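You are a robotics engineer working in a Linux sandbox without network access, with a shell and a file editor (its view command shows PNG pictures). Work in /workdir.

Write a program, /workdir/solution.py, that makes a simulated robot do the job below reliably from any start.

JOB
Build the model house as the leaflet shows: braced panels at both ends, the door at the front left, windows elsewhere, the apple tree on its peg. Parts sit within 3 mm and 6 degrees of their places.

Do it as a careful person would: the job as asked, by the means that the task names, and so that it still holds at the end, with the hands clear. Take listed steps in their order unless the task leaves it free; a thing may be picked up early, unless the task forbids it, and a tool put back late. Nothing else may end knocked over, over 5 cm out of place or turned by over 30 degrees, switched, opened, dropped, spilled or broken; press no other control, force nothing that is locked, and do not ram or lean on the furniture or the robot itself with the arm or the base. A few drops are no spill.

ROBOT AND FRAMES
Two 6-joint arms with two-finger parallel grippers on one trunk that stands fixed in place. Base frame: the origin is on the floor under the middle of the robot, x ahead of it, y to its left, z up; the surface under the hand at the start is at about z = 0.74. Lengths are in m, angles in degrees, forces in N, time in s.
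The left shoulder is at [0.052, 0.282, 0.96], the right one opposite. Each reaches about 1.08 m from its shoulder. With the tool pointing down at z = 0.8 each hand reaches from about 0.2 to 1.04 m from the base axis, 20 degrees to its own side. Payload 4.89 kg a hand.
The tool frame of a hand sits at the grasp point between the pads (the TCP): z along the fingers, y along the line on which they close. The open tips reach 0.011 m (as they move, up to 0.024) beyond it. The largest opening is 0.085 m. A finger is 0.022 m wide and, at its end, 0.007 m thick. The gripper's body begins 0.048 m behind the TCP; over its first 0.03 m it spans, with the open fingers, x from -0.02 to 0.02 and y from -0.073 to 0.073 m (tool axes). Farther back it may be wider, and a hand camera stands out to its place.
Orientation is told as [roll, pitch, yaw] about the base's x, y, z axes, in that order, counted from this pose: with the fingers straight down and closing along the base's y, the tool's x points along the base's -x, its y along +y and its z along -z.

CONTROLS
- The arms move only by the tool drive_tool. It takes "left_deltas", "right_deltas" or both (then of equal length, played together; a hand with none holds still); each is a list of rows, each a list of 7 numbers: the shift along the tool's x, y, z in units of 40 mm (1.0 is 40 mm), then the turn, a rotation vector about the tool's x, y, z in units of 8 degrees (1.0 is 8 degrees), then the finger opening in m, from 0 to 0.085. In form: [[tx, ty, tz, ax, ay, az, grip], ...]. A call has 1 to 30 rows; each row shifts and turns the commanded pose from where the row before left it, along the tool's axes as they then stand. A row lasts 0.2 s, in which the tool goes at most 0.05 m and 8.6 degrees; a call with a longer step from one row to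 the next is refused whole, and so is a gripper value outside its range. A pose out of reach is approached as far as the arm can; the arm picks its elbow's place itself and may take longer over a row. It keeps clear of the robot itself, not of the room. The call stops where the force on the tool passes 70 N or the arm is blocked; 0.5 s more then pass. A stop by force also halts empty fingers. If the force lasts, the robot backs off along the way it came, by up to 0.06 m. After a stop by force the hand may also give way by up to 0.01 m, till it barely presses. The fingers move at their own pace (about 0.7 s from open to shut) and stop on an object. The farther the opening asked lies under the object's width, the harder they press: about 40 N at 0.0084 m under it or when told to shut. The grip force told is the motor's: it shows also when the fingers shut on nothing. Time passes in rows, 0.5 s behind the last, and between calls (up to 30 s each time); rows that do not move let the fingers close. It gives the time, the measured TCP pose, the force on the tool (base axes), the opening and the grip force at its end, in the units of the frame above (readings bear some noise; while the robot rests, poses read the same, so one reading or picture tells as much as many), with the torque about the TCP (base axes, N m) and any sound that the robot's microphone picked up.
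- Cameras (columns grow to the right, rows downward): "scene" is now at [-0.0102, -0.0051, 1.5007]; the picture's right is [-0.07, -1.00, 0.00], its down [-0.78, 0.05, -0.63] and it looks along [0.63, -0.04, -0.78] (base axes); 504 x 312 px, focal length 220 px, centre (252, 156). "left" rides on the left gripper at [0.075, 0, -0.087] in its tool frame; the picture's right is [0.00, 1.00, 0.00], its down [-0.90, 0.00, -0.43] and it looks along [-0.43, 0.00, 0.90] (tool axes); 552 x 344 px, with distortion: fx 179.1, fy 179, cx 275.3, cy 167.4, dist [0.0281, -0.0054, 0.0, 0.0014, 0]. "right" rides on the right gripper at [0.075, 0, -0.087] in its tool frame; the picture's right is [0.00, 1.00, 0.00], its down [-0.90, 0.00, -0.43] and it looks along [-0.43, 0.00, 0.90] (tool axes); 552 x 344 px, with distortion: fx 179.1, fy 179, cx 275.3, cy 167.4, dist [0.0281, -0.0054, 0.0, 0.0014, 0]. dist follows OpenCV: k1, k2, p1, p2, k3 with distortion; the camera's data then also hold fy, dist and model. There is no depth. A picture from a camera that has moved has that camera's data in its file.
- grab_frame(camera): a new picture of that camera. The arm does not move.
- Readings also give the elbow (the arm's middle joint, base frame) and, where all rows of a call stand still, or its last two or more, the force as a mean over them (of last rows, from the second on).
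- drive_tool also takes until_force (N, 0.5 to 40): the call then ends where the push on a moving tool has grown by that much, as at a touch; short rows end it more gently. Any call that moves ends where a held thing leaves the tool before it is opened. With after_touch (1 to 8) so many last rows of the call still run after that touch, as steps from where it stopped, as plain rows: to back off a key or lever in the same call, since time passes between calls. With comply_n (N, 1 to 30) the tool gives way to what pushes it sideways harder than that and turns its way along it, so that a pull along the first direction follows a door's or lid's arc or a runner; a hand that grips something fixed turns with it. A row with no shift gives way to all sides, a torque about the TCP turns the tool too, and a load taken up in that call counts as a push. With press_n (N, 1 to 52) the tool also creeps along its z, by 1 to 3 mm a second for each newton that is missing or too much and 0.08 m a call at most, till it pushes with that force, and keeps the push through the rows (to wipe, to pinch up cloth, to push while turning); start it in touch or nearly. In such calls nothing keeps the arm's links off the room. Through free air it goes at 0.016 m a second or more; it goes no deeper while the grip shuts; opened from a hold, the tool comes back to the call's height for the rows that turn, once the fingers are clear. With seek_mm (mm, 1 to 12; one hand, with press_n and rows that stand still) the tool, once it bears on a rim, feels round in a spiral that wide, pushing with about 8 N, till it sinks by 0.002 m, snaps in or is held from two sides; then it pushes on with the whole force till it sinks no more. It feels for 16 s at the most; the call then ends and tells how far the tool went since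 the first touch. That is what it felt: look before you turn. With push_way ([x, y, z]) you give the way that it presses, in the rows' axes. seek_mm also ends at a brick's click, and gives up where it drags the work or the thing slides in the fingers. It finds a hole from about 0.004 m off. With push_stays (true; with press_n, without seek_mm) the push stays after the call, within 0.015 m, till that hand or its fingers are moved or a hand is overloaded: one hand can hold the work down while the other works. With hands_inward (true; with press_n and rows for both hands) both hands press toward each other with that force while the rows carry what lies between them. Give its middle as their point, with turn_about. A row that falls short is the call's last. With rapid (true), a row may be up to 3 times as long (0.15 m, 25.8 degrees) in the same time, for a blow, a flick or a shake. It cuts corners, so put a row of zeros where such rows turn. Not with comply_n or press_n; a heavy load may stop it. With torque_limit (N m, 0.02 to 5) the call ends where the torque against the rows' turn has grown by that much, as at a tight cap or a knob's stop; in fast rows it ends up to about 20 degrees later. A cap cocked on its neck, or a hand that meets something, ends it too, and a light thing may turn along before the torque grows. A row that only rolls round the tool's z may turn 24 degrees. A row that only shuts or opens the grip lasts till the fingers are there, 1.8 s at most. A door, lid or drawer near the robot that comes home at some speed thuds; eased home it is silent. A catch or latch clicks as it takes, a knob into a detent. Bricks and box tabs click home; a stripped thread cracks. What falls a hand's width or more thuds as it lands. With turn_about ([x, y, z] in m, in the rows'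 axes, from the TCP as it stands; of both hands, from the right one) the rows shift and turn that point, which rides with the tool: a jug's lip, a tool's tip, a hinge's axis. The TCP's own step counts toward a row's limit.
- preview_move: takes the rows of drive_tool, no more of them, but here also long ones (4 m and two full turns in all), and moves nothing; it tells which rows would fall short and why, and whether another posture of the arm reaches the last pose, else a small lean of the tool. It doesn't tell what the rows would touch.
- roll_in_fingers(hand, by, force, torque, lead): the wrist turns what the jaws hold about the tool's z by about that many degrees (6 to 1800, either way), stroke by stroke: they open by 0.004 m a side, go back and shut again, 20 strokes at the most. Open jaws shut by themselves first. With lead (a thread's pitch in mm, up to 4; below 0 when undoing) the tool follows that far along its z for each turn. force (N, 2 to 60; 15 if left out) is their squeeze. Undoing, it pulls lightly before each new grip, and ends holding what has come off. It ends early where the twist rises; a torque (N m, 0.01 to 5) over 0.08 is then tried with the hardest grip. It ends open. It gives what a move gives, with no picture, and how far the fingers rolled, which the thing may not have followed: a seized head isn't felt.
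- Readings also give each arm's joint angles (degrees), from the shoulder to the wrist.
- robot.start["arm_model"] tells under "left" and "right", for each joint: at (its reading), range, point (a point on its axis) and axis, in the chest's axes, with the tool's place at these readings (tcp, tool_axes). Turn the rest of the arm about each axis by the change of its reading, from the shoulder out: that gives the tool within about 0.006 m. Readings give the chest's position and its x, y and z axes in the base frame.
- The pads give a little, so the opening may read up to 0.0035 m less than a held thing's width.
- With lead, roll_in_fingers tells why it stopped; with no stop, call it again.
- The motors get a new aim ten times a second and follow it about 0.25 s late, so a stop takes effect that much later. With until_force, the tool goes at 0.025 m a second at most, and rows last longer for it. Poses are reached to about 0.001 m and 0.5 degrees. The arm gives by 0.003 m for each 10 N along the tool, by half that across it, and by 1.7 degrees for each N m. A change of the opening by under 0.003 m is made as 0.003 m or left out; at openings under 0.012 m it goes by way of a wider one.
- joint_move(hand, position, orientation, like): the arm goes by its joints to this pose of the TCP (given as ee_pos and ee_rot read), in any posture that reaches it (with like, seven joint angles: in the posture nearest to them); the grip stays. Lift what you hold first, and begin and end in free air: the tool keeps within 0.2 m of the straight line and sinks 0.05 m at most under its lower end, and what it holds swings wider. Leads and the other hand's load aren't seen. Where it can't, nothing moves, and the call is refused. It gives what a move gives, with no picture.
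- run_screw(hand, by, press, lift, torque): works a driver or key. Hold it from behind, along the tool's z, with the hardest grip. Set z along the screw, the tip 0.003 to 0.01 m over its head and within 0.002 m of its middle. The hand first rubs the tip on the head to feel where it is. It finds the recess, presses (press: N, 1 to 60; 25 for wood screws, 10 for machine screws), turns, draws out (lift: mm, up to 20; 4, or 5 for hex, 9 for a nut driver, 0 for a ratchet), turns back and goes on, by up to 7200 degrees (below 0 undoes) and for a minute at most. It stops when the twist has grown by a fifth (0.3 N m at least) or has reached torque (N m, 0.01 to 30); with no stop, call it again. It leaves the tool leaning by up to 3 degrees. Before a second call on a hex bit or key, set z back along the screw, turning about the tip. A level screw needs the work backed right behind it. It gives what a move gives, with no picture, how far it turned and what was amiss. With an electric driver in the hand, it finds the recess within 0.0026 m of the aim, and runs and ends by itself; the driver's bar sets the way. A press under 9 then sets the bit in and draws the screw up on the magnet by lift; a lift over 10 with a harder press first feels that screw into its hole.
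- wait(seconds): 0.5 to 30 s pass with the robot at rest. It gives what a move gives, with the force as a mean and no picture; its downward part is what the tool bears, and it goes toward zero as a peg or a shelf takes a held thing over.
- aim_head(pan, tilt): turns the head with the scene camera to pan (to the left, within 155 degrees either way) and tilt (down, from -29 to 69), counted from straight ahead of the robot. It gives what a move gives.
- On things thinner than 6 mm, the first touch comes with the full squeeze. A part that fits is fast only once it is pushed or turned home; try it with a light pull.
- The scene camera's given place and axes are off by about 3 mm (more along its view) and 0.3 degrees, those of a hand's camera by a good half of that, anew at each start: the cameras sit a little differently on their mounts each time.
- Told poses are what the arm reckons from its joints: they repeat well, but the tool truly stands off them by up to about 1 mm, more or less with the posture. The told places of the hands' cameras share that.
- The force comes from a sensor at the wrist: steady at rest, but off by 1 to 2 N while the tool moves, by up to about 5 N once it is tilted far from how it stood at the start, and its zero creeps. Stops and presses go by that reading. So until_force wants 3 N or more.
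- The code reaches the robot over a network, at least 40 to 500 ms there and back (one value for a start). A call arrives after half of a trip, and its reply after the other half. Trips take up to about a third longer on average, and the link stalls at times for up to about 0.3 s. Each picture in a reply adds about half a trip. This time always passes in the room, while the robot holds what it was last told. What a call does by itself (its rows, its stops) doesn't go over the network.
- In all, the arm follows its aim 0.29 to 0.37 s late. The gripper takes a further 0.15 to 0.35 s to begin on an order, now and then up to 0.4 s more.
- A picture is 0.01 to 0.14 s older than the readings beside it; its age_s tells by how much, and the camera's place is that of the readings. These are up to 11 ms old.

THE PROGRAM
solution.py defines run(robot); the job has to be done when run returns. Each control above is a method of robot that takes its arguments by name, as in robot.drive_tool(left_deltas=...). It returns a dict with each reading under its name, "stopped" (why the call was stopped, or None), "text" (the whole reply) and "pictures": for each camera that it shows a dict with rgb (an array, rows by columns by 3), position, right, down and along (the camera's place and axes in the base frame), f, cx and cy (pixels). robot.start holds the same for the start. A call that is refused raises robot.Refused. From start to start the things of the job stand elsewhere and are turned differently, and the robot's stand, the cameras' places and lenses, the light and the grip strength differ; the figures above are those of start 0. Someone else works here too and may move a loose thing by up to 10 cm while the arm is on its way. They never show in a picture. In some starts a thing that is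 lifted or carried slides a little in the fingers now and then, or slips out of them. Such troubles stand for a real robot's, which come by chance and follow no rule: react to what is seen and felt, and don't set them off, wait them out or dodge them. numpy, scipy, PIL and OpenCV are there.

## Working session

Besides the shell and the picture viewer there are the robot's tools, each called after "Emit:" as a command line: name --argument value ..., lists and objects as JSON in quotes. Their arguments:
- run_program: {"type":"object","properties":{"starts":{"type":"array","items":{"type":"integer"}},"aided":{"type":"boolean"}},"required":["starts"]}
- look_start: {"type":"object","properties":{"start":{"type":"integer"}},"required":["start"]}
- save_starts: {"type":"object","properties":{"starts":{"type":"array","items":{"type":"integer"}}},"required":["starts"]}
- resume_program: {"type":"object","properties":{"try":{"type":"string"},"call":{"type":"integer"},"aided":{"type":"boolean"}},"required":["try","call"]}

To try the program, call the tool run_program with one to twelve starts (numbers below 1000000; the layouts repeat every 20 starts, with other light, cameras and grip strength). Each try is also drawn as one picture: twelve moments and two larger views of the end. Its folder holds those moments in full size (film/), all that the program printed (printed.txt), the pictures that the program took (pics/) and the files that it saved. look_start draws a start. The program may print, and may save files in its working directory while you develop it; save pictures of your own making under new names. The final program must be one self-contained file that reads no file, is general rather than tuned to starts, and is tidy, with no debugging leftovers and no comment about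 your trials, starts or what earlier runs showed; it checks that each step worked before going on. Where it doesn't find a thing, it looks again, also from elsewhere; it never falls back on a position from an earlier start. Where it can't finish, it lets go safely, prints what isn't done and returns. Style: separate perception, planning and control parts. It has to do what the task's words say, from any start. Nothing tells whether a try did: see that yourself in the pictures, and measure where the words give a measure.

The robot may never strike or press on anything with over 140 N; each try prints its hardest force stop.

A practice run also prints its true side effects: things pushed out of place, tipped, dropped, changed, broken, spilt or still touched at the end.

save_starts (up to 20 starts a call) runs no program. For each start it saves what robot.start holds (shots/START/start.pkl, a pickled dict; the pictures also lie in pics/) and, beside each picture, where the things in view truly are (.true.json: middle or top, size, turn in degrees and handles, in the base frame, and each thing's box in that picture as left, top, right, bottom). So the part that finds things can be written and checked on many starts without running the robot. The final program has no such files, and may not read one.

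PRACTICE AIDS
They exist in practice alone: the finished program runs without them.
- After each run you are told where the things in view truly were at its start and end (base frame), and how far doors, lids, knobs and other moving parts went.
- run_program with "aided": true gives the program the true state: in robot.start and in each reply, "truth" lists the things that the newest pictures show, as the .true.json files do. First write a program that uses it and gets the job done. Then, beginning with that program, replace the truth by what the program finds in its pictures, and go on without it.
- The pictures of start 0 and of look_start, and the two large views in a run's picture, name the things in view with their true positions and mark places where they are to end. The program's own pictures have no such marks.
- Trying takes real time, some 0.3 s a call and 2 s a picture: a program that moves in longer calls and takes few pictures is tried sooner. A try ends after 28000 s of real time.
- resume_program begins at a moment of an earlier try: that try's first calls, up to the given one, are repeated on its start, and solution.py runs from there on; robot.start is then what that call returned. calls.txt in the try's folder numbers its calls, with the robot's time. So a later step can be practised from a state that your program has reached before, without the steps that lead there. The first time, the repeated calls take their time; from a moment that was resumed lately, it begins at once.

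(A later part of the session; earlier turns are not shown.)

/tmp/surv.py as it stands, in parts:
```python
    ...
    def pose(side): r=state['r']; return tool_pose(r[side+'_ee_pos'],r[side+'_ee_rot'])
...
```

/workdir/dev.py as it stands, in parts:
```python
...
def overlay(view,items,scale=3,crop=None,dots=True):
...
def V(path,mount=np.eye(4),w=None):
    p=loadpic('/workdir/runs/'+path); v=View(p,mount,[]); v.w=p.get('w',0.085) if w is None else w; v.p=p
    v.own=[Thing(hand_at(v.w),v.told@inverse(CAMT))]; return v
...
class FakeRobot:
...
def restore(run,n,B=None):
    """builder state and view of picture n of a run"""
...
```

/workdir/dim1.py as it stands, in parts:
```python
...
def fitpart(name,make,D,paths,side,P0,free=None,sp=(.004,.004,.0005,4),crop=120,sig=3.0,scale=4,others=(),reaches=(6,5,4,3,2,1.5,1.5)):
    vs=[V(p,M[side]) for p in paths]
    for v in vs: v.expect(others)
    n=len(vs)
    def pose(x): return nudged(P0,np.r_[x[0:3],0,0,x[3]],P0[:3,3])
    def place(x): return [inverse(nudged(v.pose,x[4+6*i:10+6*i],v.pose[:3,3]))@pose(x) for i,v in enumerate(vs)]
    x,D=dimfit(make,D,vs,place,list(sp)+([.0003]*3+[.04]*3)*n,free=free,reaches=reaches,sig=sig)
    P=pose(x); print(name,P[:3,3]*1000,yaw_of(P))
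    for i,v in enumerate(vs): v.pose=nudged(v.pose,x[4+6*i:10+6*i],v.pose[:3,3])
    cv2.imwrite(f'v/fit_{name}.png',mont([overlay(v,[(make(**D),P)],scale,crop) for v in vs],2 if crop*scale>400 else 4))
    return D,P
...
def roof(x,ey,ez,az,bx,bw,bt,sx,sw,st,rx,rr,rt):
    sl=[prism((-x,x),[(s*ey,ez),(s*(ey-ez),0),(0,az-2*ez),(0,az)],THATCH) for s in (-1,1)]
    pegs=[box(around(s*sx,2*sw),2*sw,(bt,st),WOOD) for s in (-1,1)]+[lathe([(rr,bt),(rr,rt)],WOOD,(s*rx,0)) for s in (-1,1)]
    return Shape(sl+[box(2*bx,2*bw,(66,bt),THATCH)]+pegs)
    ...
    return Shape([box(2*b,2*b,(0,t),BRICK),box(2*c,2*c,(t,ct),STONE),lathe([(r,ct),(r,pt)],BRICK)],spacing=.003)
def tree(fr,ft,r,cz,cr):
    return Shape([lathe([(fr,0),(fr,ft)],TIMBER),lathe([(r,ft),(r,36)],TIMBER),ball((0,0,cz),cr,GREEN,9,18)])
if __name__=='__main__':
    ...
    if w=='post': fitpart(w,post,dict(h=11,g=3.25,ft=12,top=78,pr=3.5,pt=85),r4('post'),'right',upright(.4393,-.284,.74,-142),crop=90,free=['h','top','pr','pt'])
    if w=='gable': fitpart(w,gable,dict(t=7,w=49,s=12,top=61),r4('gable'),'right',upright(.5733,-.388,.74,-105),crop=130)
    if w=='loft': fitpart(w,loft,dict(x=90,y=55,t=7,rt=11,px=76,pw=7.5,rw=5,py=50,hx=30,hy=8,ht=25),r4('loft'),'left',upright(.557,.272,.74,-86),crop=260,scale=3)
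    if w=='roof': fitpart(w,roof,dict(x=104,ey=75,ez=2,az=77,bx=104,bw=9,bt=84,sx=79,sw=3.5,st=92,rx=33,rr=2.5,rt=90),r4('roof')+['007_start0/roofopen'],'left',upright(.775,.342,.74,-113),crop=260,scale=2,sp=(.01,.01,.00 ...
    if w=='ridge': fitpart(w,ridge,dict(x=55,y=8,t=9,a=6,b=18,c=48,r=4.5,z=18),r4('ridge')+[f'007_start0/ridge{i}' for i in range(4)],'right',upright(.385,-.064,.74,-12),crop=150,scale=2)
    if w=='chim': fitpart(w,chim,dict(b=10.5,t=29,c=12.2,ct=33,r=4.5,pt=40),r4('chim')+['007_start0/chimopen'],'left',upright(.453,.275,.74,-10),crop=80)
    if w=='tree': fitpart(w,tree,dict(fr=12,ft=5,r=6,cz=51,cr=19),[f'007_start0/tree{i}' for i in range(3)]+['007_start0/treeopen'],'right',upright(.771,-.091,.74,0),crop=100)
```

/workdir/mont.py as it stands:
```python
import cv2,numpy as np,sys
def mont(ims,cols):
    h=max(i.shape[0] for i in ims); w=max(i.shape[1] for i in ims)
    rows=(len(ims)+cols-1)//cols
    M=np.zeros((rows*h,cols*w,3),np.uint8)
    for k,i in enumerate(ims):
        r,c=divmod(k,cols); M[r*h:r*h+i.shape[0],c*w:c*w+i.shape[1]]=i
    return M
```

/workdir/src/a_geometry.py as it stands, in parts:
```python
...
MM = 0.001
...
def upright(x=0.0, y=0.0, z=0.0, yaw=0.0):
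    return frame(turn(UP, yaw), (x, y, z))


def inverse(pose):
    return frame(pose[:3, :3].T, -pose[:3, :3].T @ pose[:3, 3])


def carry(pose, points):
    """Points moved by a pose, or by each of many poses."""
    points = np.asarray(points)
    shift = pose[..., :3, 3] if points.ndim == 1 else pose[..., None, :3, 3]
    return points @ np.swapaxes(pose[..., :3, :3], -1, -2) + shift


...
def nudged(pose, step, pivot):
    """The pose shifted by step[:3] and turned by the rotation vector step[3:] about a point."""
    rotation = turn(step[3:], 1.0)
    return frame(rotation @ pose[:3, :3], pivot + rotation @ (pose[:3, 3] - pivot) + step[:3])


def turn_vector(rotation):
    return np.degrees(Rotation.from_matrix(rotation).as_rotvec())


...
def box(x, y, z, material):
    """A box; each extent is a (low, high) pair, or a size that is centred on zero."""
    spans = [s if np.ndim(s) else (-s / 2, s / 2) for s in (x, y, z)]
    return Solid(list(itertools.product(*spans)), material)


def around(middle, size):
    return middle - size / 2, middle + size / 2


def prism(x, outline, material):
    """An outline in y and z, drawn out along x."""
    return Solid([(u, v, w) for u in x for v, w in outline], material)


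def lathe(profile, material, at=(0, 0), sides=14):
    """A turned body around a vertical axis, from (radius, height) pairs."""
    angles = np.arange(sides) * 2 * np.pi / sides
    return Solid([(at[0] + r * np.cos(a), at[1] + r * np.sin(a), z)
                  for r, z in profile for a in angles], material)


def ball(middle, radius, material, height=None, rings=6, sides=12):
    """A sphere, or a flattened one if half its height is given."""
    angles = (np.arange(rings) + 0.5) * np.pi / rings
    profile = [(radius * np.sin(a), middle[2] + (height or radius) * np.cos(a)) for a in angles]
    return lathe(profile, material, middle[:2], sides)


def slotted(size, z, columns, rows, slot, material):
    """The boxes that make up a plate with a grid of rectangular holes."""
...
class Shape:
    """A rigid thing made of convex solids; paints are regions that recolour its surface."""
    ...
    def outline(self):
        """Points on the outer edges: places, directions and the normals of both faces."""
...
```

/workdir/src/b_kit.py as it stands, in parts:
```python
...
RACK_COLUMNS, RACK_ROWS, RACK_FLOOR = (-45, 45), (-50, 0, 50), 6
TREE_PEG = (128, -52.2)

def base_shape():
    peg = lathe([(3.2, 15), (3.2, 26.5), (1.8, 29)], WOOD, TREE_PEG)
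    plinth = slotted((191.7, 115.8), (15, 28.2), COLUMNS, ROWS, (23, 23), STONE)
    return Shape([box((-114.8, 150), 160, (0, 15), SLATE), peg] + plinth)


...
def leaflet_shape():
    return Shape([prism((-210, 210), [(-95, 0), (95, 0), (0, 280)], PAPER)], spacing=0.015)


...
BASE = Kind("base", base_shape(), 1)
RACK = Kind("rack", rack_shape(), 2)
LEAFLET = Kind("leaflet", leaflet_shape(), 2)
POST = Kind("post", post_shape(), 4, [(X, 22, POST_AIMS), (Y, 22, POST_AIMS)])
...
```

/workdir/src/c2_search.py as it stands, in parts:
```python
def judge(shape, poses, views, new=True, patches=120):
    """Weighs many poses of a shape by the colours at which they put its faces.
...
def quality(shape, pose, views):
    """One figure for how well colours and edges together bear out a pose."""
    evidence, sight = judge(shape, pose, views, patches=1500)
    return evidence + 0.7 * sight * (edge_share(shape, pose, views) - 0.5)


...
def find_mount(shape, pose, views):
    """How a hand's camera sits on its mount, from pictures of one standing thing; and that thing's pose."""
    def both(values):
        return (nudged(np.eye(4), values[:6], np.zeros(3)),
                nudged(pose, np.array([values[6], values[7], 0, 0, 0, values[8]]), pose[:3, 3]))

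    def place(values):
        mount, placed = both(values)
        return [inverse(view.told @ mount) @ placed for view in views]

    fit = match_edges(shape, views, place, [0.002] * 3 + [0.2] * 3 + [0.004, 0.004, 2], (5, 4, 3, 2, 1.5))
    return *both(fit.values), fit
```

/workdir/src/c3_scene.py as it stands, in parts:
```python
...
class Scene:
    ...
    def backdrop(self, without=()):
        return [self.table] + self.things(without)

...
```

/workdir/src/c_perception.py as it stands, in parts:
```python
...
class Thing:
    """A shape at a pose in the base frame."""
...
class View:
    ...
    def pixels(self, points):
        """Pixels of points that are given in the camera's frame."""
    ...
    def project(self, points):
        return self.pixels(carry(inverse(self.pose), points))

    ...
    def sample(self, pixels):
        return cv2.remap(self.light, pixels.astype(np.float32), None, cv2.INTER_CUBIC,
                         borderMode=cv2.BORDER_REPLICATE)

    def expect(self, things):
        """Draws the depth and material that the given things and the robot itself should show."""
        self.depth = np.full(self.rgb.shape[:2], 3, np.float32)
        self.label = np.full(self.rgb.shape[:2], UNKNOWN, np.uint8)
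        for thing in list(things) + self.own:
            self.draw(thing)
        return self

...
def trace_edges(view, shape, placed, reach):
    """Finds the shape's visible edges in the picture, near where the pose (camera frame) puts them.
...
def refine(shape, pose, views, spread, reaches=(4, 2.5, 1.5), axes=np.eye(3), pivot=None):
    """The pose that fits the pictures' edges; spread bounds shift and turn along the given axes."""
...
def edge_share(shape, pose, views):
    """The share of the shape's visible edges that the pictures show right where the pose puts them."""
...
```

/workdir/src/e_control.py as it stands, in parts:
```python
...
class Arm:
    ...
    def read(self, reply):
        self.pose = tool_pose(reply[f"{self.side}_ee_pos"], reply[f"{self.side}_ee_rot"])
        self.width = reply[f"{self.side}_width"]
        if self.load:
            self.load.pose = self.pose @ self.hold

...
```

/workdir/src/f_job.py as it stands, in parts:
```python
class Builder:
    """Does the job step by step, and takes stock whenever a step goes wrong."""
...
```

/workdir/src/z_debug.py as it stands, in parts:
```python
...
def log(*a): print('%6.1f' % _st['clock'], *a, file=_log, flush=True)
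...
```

```bash
cd /workdir && grep -l "def dimfit" *.py */*.py 2>/dev/null; cat cal1.py | head -40; ls runs/004_start0 runs/007_start0 | grep png | tr '\n' ' '; ls runs
```

```text
import dev,sys
from dev import *
dev.GAMMA=float(sys.argv[1])
def make(st,pt,px,py,gx,gy,h,x0,x1,sy,tx,ty,tr,tz):
    z=(st,pt)
    pl=[box(2*px,y,z,STONE) for y in ((-py,-gy-h),2*gy-2*h,(gy+h,py))]
    pl+=[box(x,around(y,2*h),z,STONE) for y in (-gy,gy) for x in ((-px,-gx-h),(h-gx,-h),(h,gx-h),(gx+h,px))]
    return Shape([box((x0,x1),2*sy,(0,st),SLATE),lathe([(tr,st),(tr,tz-3),(tr*.55,tz)],WOOD,(tx,ty))]+pl)
D=dict(st=16,pt=28,px=98,py=59.5,gx=77.5,gy=38.5,h=11.5,x0=-115,x1=150,sy=80,tx=130,ty=-53,tr=4,tz=30)
M={}
for side in ['right','left']:
    vs=[V(f'007_start0/cal{side}{k}') for k in range(10)]
    if 0: vs+=[V(f'004_start0/base{k}') for k in range(4)]
    for v in vs: v.expect([])
    P0=upright(0.615,0.0155,0.74,-90); n=len(vs)
    def place(x):
        m=nudged(np.eye(4),x[:6],np.zeros(3)); P=nudged(P0,np.r_[x[6:9],0,0,x[9]],P0[:3,3])
        return [np.diag([1+x[10],1+x[10],1,1])@inverse(nudged(v.told,x[11+6*i:17+6*i],v.told[:3,3])@m)@P for i,v in enumerate(vs)]
    for fs in (1e-6,):
        x,D=dimfit(make,D,vs,place,[.003]*3+[.3]*3+[.002,.002,.0007,1,fs]+([.0002]*3+[.03]*3)*n,free=[k for k in D if k!='sy'],reaches=(6,5,4,3,2,1.5,1.5))
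        print(side,x[:11]*np.r_[[1000]*3,1,1,1,[1000]*3,1,100])
        if fs<1e-4:
            M[side]=nudged(np.eye(4),x[:6],np.zeros(3))
pickle.dump(M,open('mount0.pkl','wb'))
base0.png base1.png base2.png base3.png chim0.png chim1.png chim2.png chim3.png film.png gable0.png gable1.png gable2.png gable3.png loft0.png loft1.png loft2.png loft3.png post0.png post1.png post2.png post3.png rack0.png rack1.png rack2.png rack3.png ridge0.png ridge1.png ridge2.png ridge3.png roof0.png roof1.png roof2.png roof3.png tree0.png tree1.png calleft0.png calleft1.png calleft2.png calleft3.png calleft4.png calleft5.png calleft6.png calleft7.png calleft8.png calleft9.png calright0.png calright1.png calright2.png calright3.png calright4.png calright5.png calright6.png calright7.png calright8.png calright9.png chimheld.png chimopen.png chimunder.png film.png panelair.png panelheld.png panelopen.png panelside.png ridge0.png ridge1.png ridge2.png ridge3.png roofheld.png roofopen.png roofunder.png tree0.png tree1.png tree2.png treeheld.png treeopen.png treeunder.png 002_start1
003_start0
004_start0
005_start0
006_start0
006_start1
006_start2
006_start3
006_start4
006_start5
007_start0
008_start1
008_start2
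008_start3
008_start4
008_start5
008_start6
008_start7
008_start8
009_start2
```

```bash
cd /workdir && cat > dimfit.py <<'E'
from dev import *
from scipy.spatial import cKDTree
def displace(sh,sh2,pts):
    P,A=sh.outline[:2]; i=cKDTree(P).query(pts)[1]; a=A[i]; n1=sh.outline[2][i]+sh.outline[3][i]
    Q,Bq=sh2.outline[:2]; n2=sh2.outline[2]+sh2.outline[3]
    j=cKDTree(np.hstack([Q,n2*.004])).query(np.hstack([pts,n1*.004]),k=6)[1]
    d=Q[j]-pts[:,None]; d-=np.sum(d*Bq[j],2,keepdims=True)*Bq[j]
    bad=np.abs(np.sum(Bq[j]*a[:,None],2))<.98; k=(np.linalg.norm(d,axis=2)+bad+np.linalg.norm(n2[j]-n1[:,None],axis=2)*.01).argmin(1)
    d=d[np.arange(len(pts)),k]; d[np.linalg.norm(d,axis=1)>.0005]=0; return d
def dimfit(make,D,views,place,spread,free=None,reaches=(5,4,3,2,1.5,1.5),sig=2.0,bias=0.001):
    D=dict(D); D0=dict(D); free=list(D) if free is None else free; spread=np.asarray(spread,float); x=np.zeros(len(spread)); b=0.
    for reach in reaches:
        sh=make(**D); PL=place(x*spread); T=[trace_edges(v,sh,p,reach) for v,p in zip(views,PL)]; w=np.concatenate([t[3] for t in T])
        def mis(PL,dis=None): return np.concatenate([np.sum(t[1]*(v.pixels(carry(p,t[0]+(0 if dis is None else dis[i])))-t[2]),1) for i,(v,p,t) in enumerate(zip(views,PL,T))])
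        sg=np.concatenate([np.sign(v.sample((t[2]+1.5*t[1])[None]).sum(2)[0]-v.sample((t[2]-1.5*t[1])[None]).sum(2)[0]) if len(t[0]) else np.zeros(0) for v,t in zip(views,T)])
        m=mis(PL); J=[(mis(place((x+.01*e)*spread))-m)/.01 for e in np.eye(len(x))]
        for k in free:
            s2=make(**dict(D,**{k:D[k]+.1})); J.append((mis(PL,[displace(sh,s2,t[0]) if len(t[0]) else 0 for t in T])-m)/.1*sig)
        J.append(sg*bias); m=m+sg*bias*b
        J=np.array(J).T; cur=np.r_[x,[(D[k]-D0[k])/sig for k in free],b]; st=np.zeros(len(cur))
        for sc in (.6,.4,.3,.25,.25):
            tr=w/(1+((m+J@st)/(sc*reach))**2)**2/.25; H=J.T@(tr[:,None]*J)+np.eye(len(cur)); st=-np.linalg.solve(H,J.T@(tr*m)+cur)
        x+=st[:len(x)]; b+=st[-1]
        for k,s in zip(free,st[len(x):]): D[k]+=s*sig
    sd=np.sqrt(np.diag(np.linalg.inv(H)))[len(x):]*sig; r=(m+J@st)[w>0]
    print(' '.join('%s=%.2f(%.2f)'%(k,D[k],s) for k,s in zip(free,sd)),'bias %.3f mad %.3f n %d good %.2f'%(b*bias,np.median(np.abs(r)),len(r),(np.abs(r)<.7).sum()/len(w)))
    return x*spread,D
E
cat > cal2.py <<'E'
from dimfit import *
def make(st,pt,px,py,gx,gy,h,x0,x1,sy,tx,ty,tr,tz):
    return Shape([box((x0,x1),2*sy,(0,st),SLATE),lathe([(tr,st),(tr,tz-2.5),(tr*.55,tz)],WOOD,(tx,ty))]+slotted((2*px,2*py),(st,pt),(-gx,0,gx),(-gy,gy),(2*h,2*h),STONE))
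D=dict(st=17,pt=30,px=96,py=58,gx=76,gy=38,h=11.5,x0=-115,x1=150,sy=80,tx=128,ty=-52,tr=3.2,tz=30)
M={}
sets=[('0right',[V(f'007_start0/calright{k}') for k in range(10)],upright(0.615,0.0155,0.74,-90)),('0left',[V(f'007_start0/calleft{k}') for k in range(10)],upright(0.615,0.0155,0.74,-90)),
 ('2left',[restore('009',n) for n in range(25,32)],upright(.425,.042,.74,168)),('2right',[restore('009',n) for n in range(32,39)],upright(.425,.042,.74,168))]
for name,vs,P0 in sets:
    for v in vs: v.expect([Thing(Shape([box(800,1400,(-30,0),TABLE)]),upright(.6,0,.74))])
    n=len(vs)
    def place(x):
        m=nudged(np.eye(4),x[:6],np.zeros(3)); P=nudged(P0,np.r_[x[6:9],0,0,x[9]],P0[:3,3])
        return [np.diag([1+x[10],1+x[10],1,1])@inverse(nudged(v.told,x[11+6*i:17+6*i],v.told[:3,3])@m)@P for i,v in enumerate(vs)]
    for fs,bias,free in ((1e-6,1e-3,[k for k in D if k!='pt']),(1e-6,.3,[k for k in D if k!='pt']),(.01,.3,['st','h','tx','ty','tz','px','py'])):
        x,_=dimfit(make,D,vs,place,[.003]*3+[.3]*3+[.002,.002,.0003,1,fs]+([.0002]*3+[.03]*3)*n,free=free,reaches=(6,5,4,3,2,1.5,1.5),bias=bias)
        print('  ',name,x[:11]*np.r_[[1000]*3,1,1,1,[1000]*3,1,100])
E
python cal2.py
```

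```text
st=16.94(0.07) px=96.01(0.11) py=57.98(0.07) gx=76.10(0.09) gy=38.13(0.05) h=11.48(0.02) x0=-114.92(0.14) x1=150.24(0.17) sy=80.15(0.09) tx=128.16(0.20) ty=-52.44(0.11) tr=3.07(0.09) tz=30.41(0.24) bias 0.000 mad 0.108 n 8425 good 0.98
   0right [ 0.62 -0.5  -2.87 -0.05  0.01 -0.05  1.38 -0.36 -0.02 -0.    0.  ]
st=16.92(0.07) px=96.04(0.11) py=58.01(0.08) gx=76.10(0.09) gy=38.13(0.05) h=11.45(0.04) x0=-114.90(0.14) x1=150.22(0.17) sy=80.13(0.10) tx=128.17(0.20) ty=-52.44(0.11) tr=3.10(0.09) tz=30.41(0.25) bias 0.023 mad 0.110 n 8426 good 0.98
   0right [ 0.62 -0.51 -2.86 -0.05  0.01 -0.05  1.38 -0.36 -0.02 -0.    0.  ]
st=16.78(0.06) h=11.41(0.03) tx=127.99(0.14) ty=-52.40(0.09) tz=30.30(0.23) px=95.95(0.04) py=57.96(0.04) bias 0.041 mad 0.116 n 8362 good 0.98
   0right [ 0.6  -0.5  -2.98 -0.04  0.01 -0.04  1.36 -0.39 -0.02 -0.01  0.18]
st=16.87(0.06) px=95.88(0.11) py=57.90(0.07) gx=75.98(0.09) gy=38.00(0.05) h=11.48(0.02) x0=-114.81(0.13) x1=150.00(0.17) sy=80.01(0.09) tx=127.82(0.20) ty=-52.20(0.11) tr=3.27(0.09) tz=30.43(0.23) bias -0.000 mad 0.081 n 8363 good 0.99
   0left [-0.07  0.03 -2.89 -0.02  0.    0.01  0.   -0.35 -0.03 -0.06  0.  ]
st=16.90(0.07) px=95.86(0.11) py=57.88(0.07) gx=75.97(0.09) gy=37.99(0.05) h=11.50(0.04) x0=-114.82(0.13) x1=150.00(0.17) sy=80.02(0.09) tx=127.84(0.20) ty=-52.23(0.11) tr=3.23(0.09) tz=30.41(0.24) bias -0.019 mad 0.081 n 8460 good 0.99
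   0left [-0.08  0.04 -2.88 -0.02  0.    0.01  0.01 -0.35 -0.03 -0.06  0.  ]
st=16.80(0.06) h=11.47(0.03) tx=127.87(0.15) ty=-52.29(0.09) tz=30.43(0.22) px=95.92(0.04) py=57.92(0.04) bias 0.007 mad 0.085 n 8359 good 0.99
   0left [-0.1   0.05 -3.15 -0.02  0.01  0.02  0.01 -0.35 -0.03 -0.06  0.1 ]
st=16.88(0.09) px=95.96(0.19) py=57.89(0.11) gx=76.09(0.15) gy=38.04(0.08) h=11.59(0.03) x0=-115.26(0.22) x1=150.05(0.28) sy=80.01(0.15) tx=128.07(0.27) ty=-52.04(0.14) tr=3.48(0.08) tz=30.11(0.31) bias 0.000 mad 0.065 n 5808 good 0.99
   2left [ 1.47  0.81 -4.04 -0.12 -0.24  0.12 -0.1  -0.16 -0.22 -0.06  0.  ]
st=16.73(0.11) px=96.01(0.19) py=57.94(0.12) gx=76.06(0.15) gy=38.02(0.08) h=11.51(0.05) x0=-115.22(0.22) x1=149.99(0.28) sy=79.96(0.15) tx=128.06(0.27) ty=-52.03(0.14) tr=3.54(0.09) tz=30.11(0.31) bias 0.061 mad 0.067 n 5808 good 0.99
   2left [ 1.45  0.76 -3.98 -0.12 -0.23  0.1  -0.1  -0.16 -0.22 -0.04  0.  ]
st=16.78(0.10) h=11.54(0.04) tx=128.14(0.16) ty=-52.29(0.11) tz=30.24(0.31) px=95.92(0.05) py=57.89(0.04) bias 0.029 mad 0.068 n 5791 good 0.99
   2left [ 1.43  0.71 -4.45 -0.14 -0.22  0.09 -0.1  -0.15 -0.18 -0.03  0.26]
st=16.95(0.10) px=95.95(0.19) py=57.93(0.11) gx=76.02(0.15) gy=38.02(0.08) h=11.51(0.03) x0=-115.09(0.22) x1=149.89(0.28) sy=79.97(0.15) tx=128.06(0.28) ty=-51.91(0.15) tr=3.49(0.08) tz=30.06(0.39) bias 0.000 mad 0.071 n 5889 good 0.98
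   2right [ 0.95  0.45 -3.47 -0.08 -0.11  0.14 -0.42  0.34 -0.04 -0.08  0.  ]
st=16.75(0.12) px=95.99(0.19) py=57.99(0.12) gx=75.99(0.15) gy=37.99(0.08) h=11.41(0.05) x0=-115.05(0.22) x1=149.82(0.28) sy=79.90(0.15) tx=128.04(0.29) ty=-51.92(0.15) tr=3.57(0.08) tz=30.07(0.39) bias 0.080 mad 0.074 n 5805 good 0.99
   2right [ 0.95  0.39 -3.38 -0.08 -0.1   0.13 -0.42  0.34 -0.03 -0.06  0.  ]
st=16.79(0.10) h=11.45(0.04) tx=128.23(0.14) ty=-51.64(0.12) tz=30.51(0.35) px=96.01(0.05) py=57.99(0.04) bias 0.045 mad 0.072 n 5765 good 0.98
   2right [ 0.95  0.44 -3.96 -0.09 -0.1   0.13 -0.41  0.35  0.03 -0.06  0.2 ]
```

```bash
cd /workdir && python - <<'E'
import re
s=open('src/b_kit.py').read()
s=s.replace('TREE_PEG = (128, -52.2)','TREE_PEG = (128, -52)')
s=s.replace('''lathe([(3.2, 15), (3.2, 26.5), (1.8, 29)], WOOD, TREE_PEG)''','''lathe([(3.4, 17), (3.4, 27.5), (1.9, 30)], WOOD, TREE_PEG)''')
s=s.replace('slotted((191.7, 115.8), (15, 28.2),','slotted((192, 116), (17, 30),').replace('box((-114.8, 150), 160, (0, 15), SLATE)','box((-115, 150), 160, (0, 17), SLATE)')
s=s.replace('''    return Shape([prism((-210, 210), [(-95, 0), (95, 0), (0, 280)], PAPER)], spacing=0.015)''','''    board = prism((-210, 210), [(-95, 0), (-91, 0), (59, 261), (56, 263)], PAPER)
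    prop = prism((-125, 125), [(83, 0), (86, 0), (-3, 150), (-6, 150)], PAPER)
    return Shape([board, prop, box(420, 190, (0, 3), PAPER)], spacing=0.015)''').replace('leaflet_shape(), 2)','leaflet_shape(), 1)')
open('src/b_kit.py','w').write(s)
s=open('src/c2_search.py').read()
s=s.replace('[0.002] * 3 + [0.2] * 3 + [0.004, 0.004, 2], (5, 4, 3, 2, 1.5))','[0.002, 0.002, 0.004] + [0.2] * 3 + [0.004, 0.004, 2], (6, 5, 4, 3, 2, 1.5))')
open('src/c2_search.py','w').write(s)
s=open('dim1.py').read()
s=s.replace('from dev import *','from dimfit import *').replace("(66,bt)","(67,bt)")
s=s.replace('''def tree(fr,ft,r,cz,cr):
    return Shape([lathe([(fr,0),(fr,ft)],TIMBER),lathe([(r,ft),(r,36)],TIMBER),ball((0,0,cz),cr,GREEN,9,18)])''','''def tree(fr,ft,r,cz,cr,ch,dz,dr,dh):
    return Shape([lathe([(fr,0),(fr,ft)],TIMBER,sides=18),lathe([(r,ft),(r,36)],TIMBER),ball((0,0,cz),cr,GREEN,ch,9,18),ball((0,0,dz),dr,GREEN,dh,9,18)])''').replace('dict(fr=12,ft=5,r=6,cz=51,cr=19)','dict(fr=14,ft=4.5,r=8,cz=50,cr=21,ch=17.5,dz=57.7,dr=18.5,dh=16)')
s=s.replace("dict(x=104,ey=75,ez=2,az=77,bx=104,bw=9,bt=84,sx=79,sw=3.5,st=92,rx=33,rr=2.5,rt=90)","dict(x=102.2,ey=73.8,ez=2,az=75.8,bx=102.2,bw=9,bt=85,sx=78,sw=3.3,st=94.5,rx=32,rr=2.8,rt=92)").replace("[(s*ey,ez),(s*(ey-ez),0),(0,az-2*ez),(0,az)]","[(s*ey,ez),(s*(ey-ez),0),(s*(ey-ez-3),0),(0,az-7),(0,az)]")
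s=s.replace("dict(x=55,y=8,t=9,a=6,b=18,c=48,r=4.5,z=18)","dict(x=54.5,y=8,t=13.5,a=6,b=18,c=46.6,r=4.4,z=22)").replace("dict(b=10.5,t=29,c=12.2,ct=33,r=4.5,pt=40)","dict(b=11,t=31.7,c=12.2,ct=35,r=5,pt=42)").replace("t=7,rt=11,px=76,pw=7.5,rw=5","t=8,rt=13,px=76,pw=7.7,rw=4.6").replace('dict(t=7,w=49,s=12,top=61)','dict(t=6.3,w=49,s=12,top=61)')
s=s.replace("upright(.385,-.064,.74,-12)","upright(.4079,-.0654,.74,-15)").replace('upright(.453,.275,.74,-10)','upright(.4525,.2784,.74,-11)').replace('upright(.771,-.091,.74,0)','upright(.7703,-.0892,.74,0)')
s=s.replace("for v in vs: v.expect(others)","for v in vs: v.expect([Thing(Shape([box(800,1400,(-30,0),TABLE)]),upright(.67,0,.74))])")
open('dim1.py','w').write(s)
E
cat > cal3.py <<'E'
from dev import *
M={}
for side in ('right','left'):
    vs=[V(f'007_start0/cal{side}{k}').expect([Thing(Shape([box(800,1400,(-30,0),TABLE)]),upright(.67,0,.74))]) for k in range(10)]
    M[side],p,f=find_mount(BASE.shape,upright(0.615,0.0155,0.74,-90),vs); print(f.values*np.r_[[1000]*3,1,1,1,1000,1000,1],f.matched)
pickle.dump(M,open('mount0.pkl','wb'))
E
python cal3.py && python dim1.py post gable loft roof ridge chim tree
```

```text
[ 0.33 -0.39 -2.78 -0.03  0.06 -0.05  1.46 -0.48  0.01] 0.9735215210544733
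[-0.08  0.09 -3.06 -0.02  0.   -0.    0.07 -0.39 -0.04] 0.9873701605288008
h=10.93(0.04) top=78.34(0.34) pr=3.62(0.11) pt=85.57(0.40) bias 0.000 mad 0.139 n 413 good 0.92
post [ 439.56 -284.23  739.99] -141.85129062837612
t=6.32(0.04) w=49.28(0.17) s=10.80(0.37) top=60.28(0.32) bias 0.000 mad 0.118 n 573 good 0.90
gable [ 573.03 -388.73  740.3 ] -104.40355344073603
x=90.38(0.19) y=55.22(0.11) t=6.70(0.22) rt=11.67(0.22) px=76.30(0.15) pw=7.77(0.05) rw=4.66(0.05) py=50.10(0.13) hx=29.77(0.09) hy=7.93(0.05) ht=23.84(0.21) bias 0.000 mad 0.110 n 2380 good 0.96
loft [557.47 272.15 739.93] -86.21284846260741
x=102.92(0.18) ey=74.36(0.14) ez=0.00(0.59) az=74.09(0.55) bx=102.97(0.18) bw=8.94(0.06) bt=84.04(0.52) sx=78.14(0.15) sw=3.35(0.06) st=93.66(0.53) rx=32.39(0.11) rr=2.91(0.07) rt=91.11(0.54) bias 0.000 mad 0.134 n 2258 good 0.89
roof [774.91 340.93 739.68] -113.14885297594651
x=54.89(0.10) y=8.16(0.04) t=11.98(0.09) a=6.01(0.06) b=17.98(0.07) c=47.06(0.09) r=4.39(0.03) z=20.63(0.09) bias 0.000 mad 0.175 n 1286 good 0.48
ridge [408.29 -65.25 740.03] -15.083386473447543
b=11.02(0.05) t=30.39(0.21) c=12.32(0.04) ct=33.74(0.22) r=5.07(0.06) pt=40.84(0.25) bias 0.000 mad 0.169 n 647 good 0.88
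chim [452.85 278.25 739.89] -11.067067031237878
fr=14.50(0.09) ft=0.08(0.21) r=7.93(0.13) cz=50.20(0.51) cr=21.15(0.09) ch=18.80(0.78) dz=53.34(0.51) dr=21.01(0.10) dh=19.26(0.64) bias 0.000 mad 0.271 n 564 good 0.77
tree [770.75 -89.07 740.23] 0.019090916827340657
```

```bash
cd /workdir && python - <<'E'
s=open('cal2.py').read()
s=s.replace("for fs,bias,free in ((1e-6,1e-3,[k for k in D if k!='pt']),(1e-6,.3,[k for k in D if k!='pt']),(.01,.3,['st','h','tx','ty','tz','px','py'])):","for fs,bias,free in ((1e-6,1e-3,['st','pt','tz']),(.01,1e-3,['st','pt','tz'])):").replace("[.002,.002,.0003,1,fs]","[.002,.002,.003,1,fs]")
s+='''
v=vs[5]; v.pose=v.told@nudged(np.eye(4),x[:6],np.zeros(3)); P=nudged(P0,np.r_[x[6:9],0,0,x[9]],P0[:3,3])
cv2.imwrite('v/a.png',overlay(v,[(make(**D),P)],5,220))
'''
exec(s)
E
```

```text
st=15.39(0.24) pt=28.38(0.24) tz=28.79(0.29) bias 0.000 mad 0.115 n 8707 good 0.98
   0right [ 0.59 -1.36 -0.95 -0.05  0.02 -0.04  1.34 -0.39 -0.38 -0.01  0.  ]
st=15.34(0.24) pt=28.34(0.24) tz=28.75(0.29) bias 0.000 mad 0.113 n 8715 good 0.98
   0right [ 0.6  -1.51 -1.17 -0.07  0.02 -0.04  1.35 -0.38 -0.52 -0.01  0.18]
st=15.43(0.22) pt=28.49(0.22) tz=28.89(0.28) bias 0.000 mad 0.090 n 8712 good 0.99
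   0left [-0.09 -0.99 -0.97 -0.03  0.01  0.01 -0.02 -0.33 -0.84 -0.06  0.  ]
st=16.59(1.12) pt=29.65(1.12) tz=30.07(1.12) bias 0.000 mad 0.086 n 8449 good 0.99
   0left [-0.09 -0.82 -1.63 -0.04  0.01  0.01 -0.   -0.33 -1.54 -0.06  0.1 ]
st=14.91(0.33) pt=27.78(0.33) tz=28.58(0.39) bias 0.000 mad 0.078 n 6092 good 0.99
   2left [ 1.54  0.25 -3.27 -0.13 -0.28  0.21 -0.1  -0.19  0.97 -0.17  0.  ]
st=16.74(1.08) pt=29.64(1.08) tz=30.40(1.09) bias 0.000 mad 0.079 n 5800 good 1.00
   2left [ 1.49  0.37 -4.17 -0.16 -0.25  0.15 -0.1  -0.18 -0.49 -0.1   0.27]
st=15.11(0.33) pt=28.09(0.32) tz=28.73(0.42) bias 0.000 mad 0.075 n 6107 good 0.99
   2right [ 0.99  0.32 -3.37 -0.09 -0.13  0.18 -0.39  0.33  1.62 -0.12  0.  ]
st=16.84(1.08) pt=29.84(1.08) tz=30.44(1.10) bias 0.000 mad 0.074 n 5844 good 0.98
   2right [ 0.97  0.47 -4.22 -0.1  -0.12  0.15 -0.41  0.34  0.29 -0.09  0.24]
```

View /workdir/v/a.png

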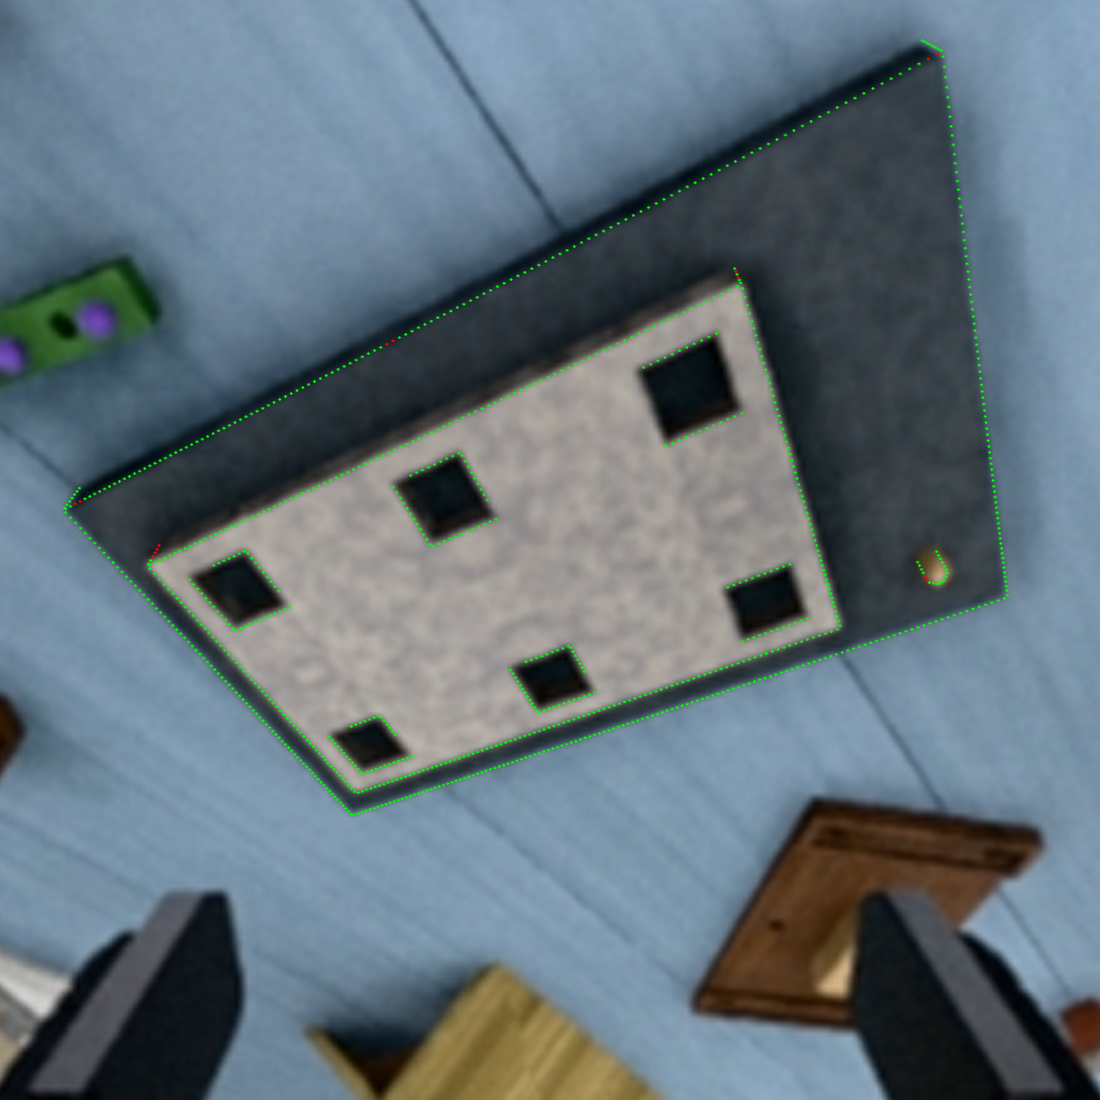

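```bash
cd /workdir && cat > t1.py <<'E'
from dev import *
B=Builder(FakeRobot(2)); sc=B.scene; ims=[]
restore('009',43,B)
vs=[restore('009',n).expect(sc.backdrop([sc.base])) for n in range(32,39)]
M,bp,f=find_mount(BASE.shape,sc.base.pose,vs); print(f.values*np.r_[[1000]*3,1,1,1,1000,1000,1],f.matched)
def dt(tool,a,b,pt):
    return np.concatenate([tool[:3,:3].T@(carry(b,pt)-carry(a,pt))*1000,tool[:3,:3].T@turn_vector(b[:3,:3]@a[:3,:3].T)])
for m,n in ((44,45),(51,52),(56,57),(61,62),(66,67),(71,72)):
    v=restore('009',n,B); arm=B.arms[v.arm]; part=arm.load
    w=restore('009',m,B); w.pose=w.told@M; w.expect(sc.backdrop([part])); p0=part.pose
    a=refine(POST.shape,p0,[w],[3*MM,3*MM,0,0,0,5],(3,2,1.5,1.5))[0]; b=refine(POST.shape,p0,[w],[3*MM,3*MM,2*MM,0,0,5],(3,2,1.5,1.5))[0]
    w.pose=w.told@arm.mount; w.expect(sc.backdrop([part])); c=refine(POST.shape,p0,[w],[3*MM,3*MM,0,0,0,5],(3,2,1.5,1.5))[0]
    print('pick new-old',dt(arm.pose,c,a,np.zeros(3))[:3],'free z',dt(arm.pose,c,b,np.zeros(3))[:3])
    v=restore('009',n,B); v.pose=v.told@M; v.expect(sc.backdrop([arm.load])); sh=arm.load.shape; pose=arm.pose@arm.hold; tool=arm.pose
    axes, pads = tool[:3, :3], carry(tool, [0, 0, 0.008])
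    for sp,re in (([0.8 * MM, 0.25 * MM, 0.5 * MM, 0.2, 0.4, 0.2],(3,2,1.5)),([MM, 0.25 * MM, 2 * MM, 0.2, 2, 0.2], (3, 2, 1.5))):
        p,f=refine(sh,pose,[v],sp,re,axes,pads); print(n,dt(tool,pose,p,np.zeros(3)),'%.2f %d q%.2f e%.2f'%(f.matched,f.count,quality(sh,p,[v]),edge_share(sh,p,[v])),np.array(judge(sh,p,[v],patches=1500)))
E
python t1.py
```

```text
[ 0.82  0.41 -3.64 -0.1  -0.05  0.02 -0.02 -0.    0.06] 0.9875384090133151
pick new-old [-0.75  0.02  0.  ] free z [-0.41  0.04 -0.76]
45 [-1.47 -0.01 -0.36 -0.17  0.07  0.03] 0.75 110 q0.71 e0.75 [0.59 0.65]
45 [-1.6  -0.02  0.03 -0.1   0.38  0.05] 0.79 118 q0.72 e0.79 [0.59 0.65]
pick new-old [-0.89  0.11 -0.  ] free z [-0.27  0.08 -1.17]
52 [-1.19  0.14 -0.07  0.28 -0.1  -0.05] 0.70 104 q0.69 e0.72 [0.6  0.65]
52 [-1.21  0.15 -0.09  0.28 -0.13 -0.04] 0.69 101 q0.70 e0.72 [0.6  0.65]
pick new-old [-0.73  0.07 -0.  ] free z [-0.14  0.05 -1.47]
57 [-0.49  0.06 -0.83  0.29  0.48 -0.02] 0.80 122 q0.70 e0.80 [0.57 0.65]
57 [-0.37  0.06 -0.93  0.28  0.52 -0.02] 0.80 123 q0.70 e0.79 [0.56 0.65]
pick new-old [-0.8   0.04 -0.  ] free z [-0.34  0.04 -0.99]
62 [-0.72  0.17 -0.09 -0.07  0.08  0.01] 0.79 126 q0.73 e0.80 [0.59 0.65]
62 [-0.78  0.18  0.13 -0.07  0.25  0.01] 0.81 128 q0.73 e0.81 [0.59 0.65]
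pick new-old [-0.55  0.07  0.  ] free z [-0.3   0.06 -0.6 ]
67 [-0.82  0.4   0.11 -0.17 -0.01  0.05] 0.77 121 q0.72 e0.78 [0.59 0.65]
67 [-0.89  0.41  0.3  -0.16  0.1   0.07] 0.78 120 q0.73 e0.80 [0.6  0.65]
pick new-old [-0.78  0.05  0.  ] free z [-0.35  0.05 -0.97]
72 [-1.93  0.32 -0.64  0.14 -0.15 -0.01] 0.66 88 q0.59 e0.66 [0.52 0.65]
72 [-1.73  0.31 -1.44  0.18 -0.59 -0.02] 0.62 82 q0.58 e0.65 [0.51 0.64]
```

```bash
cd /workdir && cat > t1.py <<'E'
from dev import *
B=Builder(FakeRobot(2)); sc=B.scene; ims=[]
restore('009',43,B)
def height(vs,c,things,z0,half=.2):
    out=[]
    for v in vs: v.expect(things)
    for dz in np.arange(-2,4.1,.5):
        g=np.dstack(np.meshgrid(np.arange(c[0]-half,c[0]+half,.001),np.arange(c[1]-half,c[1]+half,.001),z0+dz*MM)); I=[];W=[]
        for v in vs:
            px=v.project(g).astype(np.float32); im=np.log(cv2.remap(v.rgb.mean(2),px,None,cv2.INTER_CUBIC)+5); im=cv2.GaussianBlur(im,(0,0),.8)-cv2.GaussianBlur(im,(0,0),2.5)
            ok=cv2.erode(np.uint8((v.label==(TABLE if z0<.75 else STONE))&((v.likeness[...,TABLE]>v.best-3)|(z0>.75))),np.ones((9,9) if z0<.75 else (5,5),np.uint8)); w=cv2.remap(ok,px,None,cv2.INTER_NEAREST); I.append(np.clip(im,-.05,.05)*w); W.append(w*1.)
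        I=np.array(I); out.append(((I.sum(0)**2-(I**2).sum(0)).sum())/((I**2).sum(0)*(np.sum(W,0)-1)).sum())
    out=np.array(out); k=out.argmax(); k=np.clip(k,1,len(out)-2); return -2+.5*(k+.5*(out[k-1]-out[k+1])/(out[k-1]-2*out[k]+out[k+1])),out.max()
for r in (range(32,39),range(25,32)):
    vs=[restore('009',n).expect(sc.backdrop([sc.base])) for n in r]
    M,bp,f=find_mount(BASE.shape,sc.base.pose,vs)
    for v in vs: v.pose=v.told@M
    print(height(vs,bp[:2,3],sc.backdrop(),.74),height(vs,bp[:2,3],sc.backdrop(),.77,.12))
M=pickle.load(open('mount0.pkl','rb'))
for side in M:
    vs=[V(f'007_start0/cal{side}{k}',M[side]) for k in range(10)]
    T=[Thing(Shape([box(800,1400,(-30,0),TABLE)]),upright(.67,0,.74)),Thing(BASE.shape,upright(0.6155,0.015,0.74,-90))]
    print(height(vs,(.615,.015),T,.74,.16),height(vs,(.615,.015),T,.77,.12))
E
python t1.py
```

```text
(np.float64(nan), np.float64(nan)) (np.float64(nan), np.float64(nan))
(np.float64(nan), np.float64(nan)) (np.float64(nan), np.float64(nan))
(np.float64(nan), np.float64(nan)) (np.float64(nan), np.float64(nan))
(np.float64(nan), np.float64(nan)) (np.float64(nan), np.float64(nan))/workdir/t1.py:10: RuntimeWarning: invalid value encountered in log
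  px=v.project(g).astype(np.float32); im=np.log(cv2.remap(v.rgb.mean(2),px,None,cv2.INTER_CUBIC)+5); im=cv2.GaussianBlur(im,(0,0),.8)-cv2.GaussianBlur(im,(0,0),2.5)
```

```bash
cd /workdir && sed -i 's/im=np.log(cv2.remap(v.rgb.mean(2),px,None,cv2.INTER_CUBIC)+5)/im=np.log(np.maximum(cv2.remap(v.rgb.mean(2),px,None,cv2.INTER_CUBIC),0)+5)/' t1.py && python t1.py
```

```text
(np.float64(-0.2608647003204365), np.float64(0.4986596068717432)) (np.float64(0.017345215760804944), np.float64(0.933455384042747))
(np.float64(-0.2093238384646139), np.float64(0.46654219748509657)) (np.float64(-0.08634054521168477), np.float64(0.9227525323283833))
(np.float64(-0.25882486723651965), np.float64(0.46606267602341056)) (np.float64(0.08383751972440256), np.float64(0.9229555886867753))
(np.float64(-0.07020495964940165), np.float64(0.5096850852802127)) (np.float64(0.20327355752838905), np.float64(0.95976934285133))
```

```bash
cd /workdir && cat > t1.py <<'E'
from dimfit import *
B=Builder(FakeRobot(2)); sc=B.scene
restore('009',43,B)
vs=[restore('009',n).expect(sc.backdrop([sc.base])) for n in range(32,39)]
M,bp,f=find_mount(BASE.shape,sc.base.pose,vs)
def make(rx,ry,rt,cx,cy,sl,sw,h,b,t,l,tt):
    S=[box(2*rx,2*ry,(0,6),WOOD)]+slotted((2*rx,2*ry),(6,rt),(-cx,cx),(-cy,0,cy),(2*sl,2*sw),WOOD)
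    for x in (-cx,cx):
        for y in (-cy,0,cy): S+=[box(around(x,2*b),around(y,2*t),(6,6+h),PLASTER),box((x-l,x-b),around(y,2*tt),(6,6+h),WOOD),box((x+b,x+l),around(y,2*tt),(6,6+h),WOOD)]
    return Shape(S)
D=dict(rx=90,ry=66,rt=16,cx=45,cy=50,sl=32.5,sw=7.5,h=65.5,b=26,t=5.5,l=30.4,tt=2.3)
M0=pickle.load(open('mount0.pkl','rb'))
for vs,P0 in (([restore('009',n) for n in range(39,43)],sc.rack.pose),([V(f'004_start0/rack{k}',M0['right']) for k in range(4)],upright(.7084,-.2518,.74,-98.4))):
    if P0 is sc.rack.pose:
        print([v.arm for v in vs])
        for v in vs: v.pose=v.told@M
    for v in vs: v.expect([sc.table])
    def place(x):
        P=nudged(P0,np.r_[x[0:3],0,0,x[3]],P0[:3,3])
        return [inverse(nudged(v.pose,x[4+6*i:10+6*i],v.pose[:3,3]))@P for i,v in enumerate(vs)]
    x,E=dimfit(make,D,vs,place,[.002,.002,.0002,1]+([.0002]*3+[.03]*3)*4)
E
python t1.py
```

```text
[0, 0, 0, 0]
rx=90.00(0.08) ry=65.76(0.07) rt=15.17(0.24) cx=45.08(0.05) cy=50.16(0.04) sl=32.42(0.17) sw=7.38(0.05) h=64.90(0.20) b=26.28(0.05) t=5.33(0.03) l=30.50(0.08) tt=2.14(0.08) bias 0.000 mad 0.156 n 4209 good 0.82
rx=90.01(0.13) ry=65.87(0.12) rt=15.64(0.31) cx=45.19(0.06) cy=50.13(0.06) sl=32.14(0.15) sw=7.61(0.05) h=65.05(0.21) b=26.28(0.06) t=5.21(0.02) l=30.24(0.06) tt=2.27(0.05) bias 0.000 mad 0.217 n 3249 good 0.78
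```

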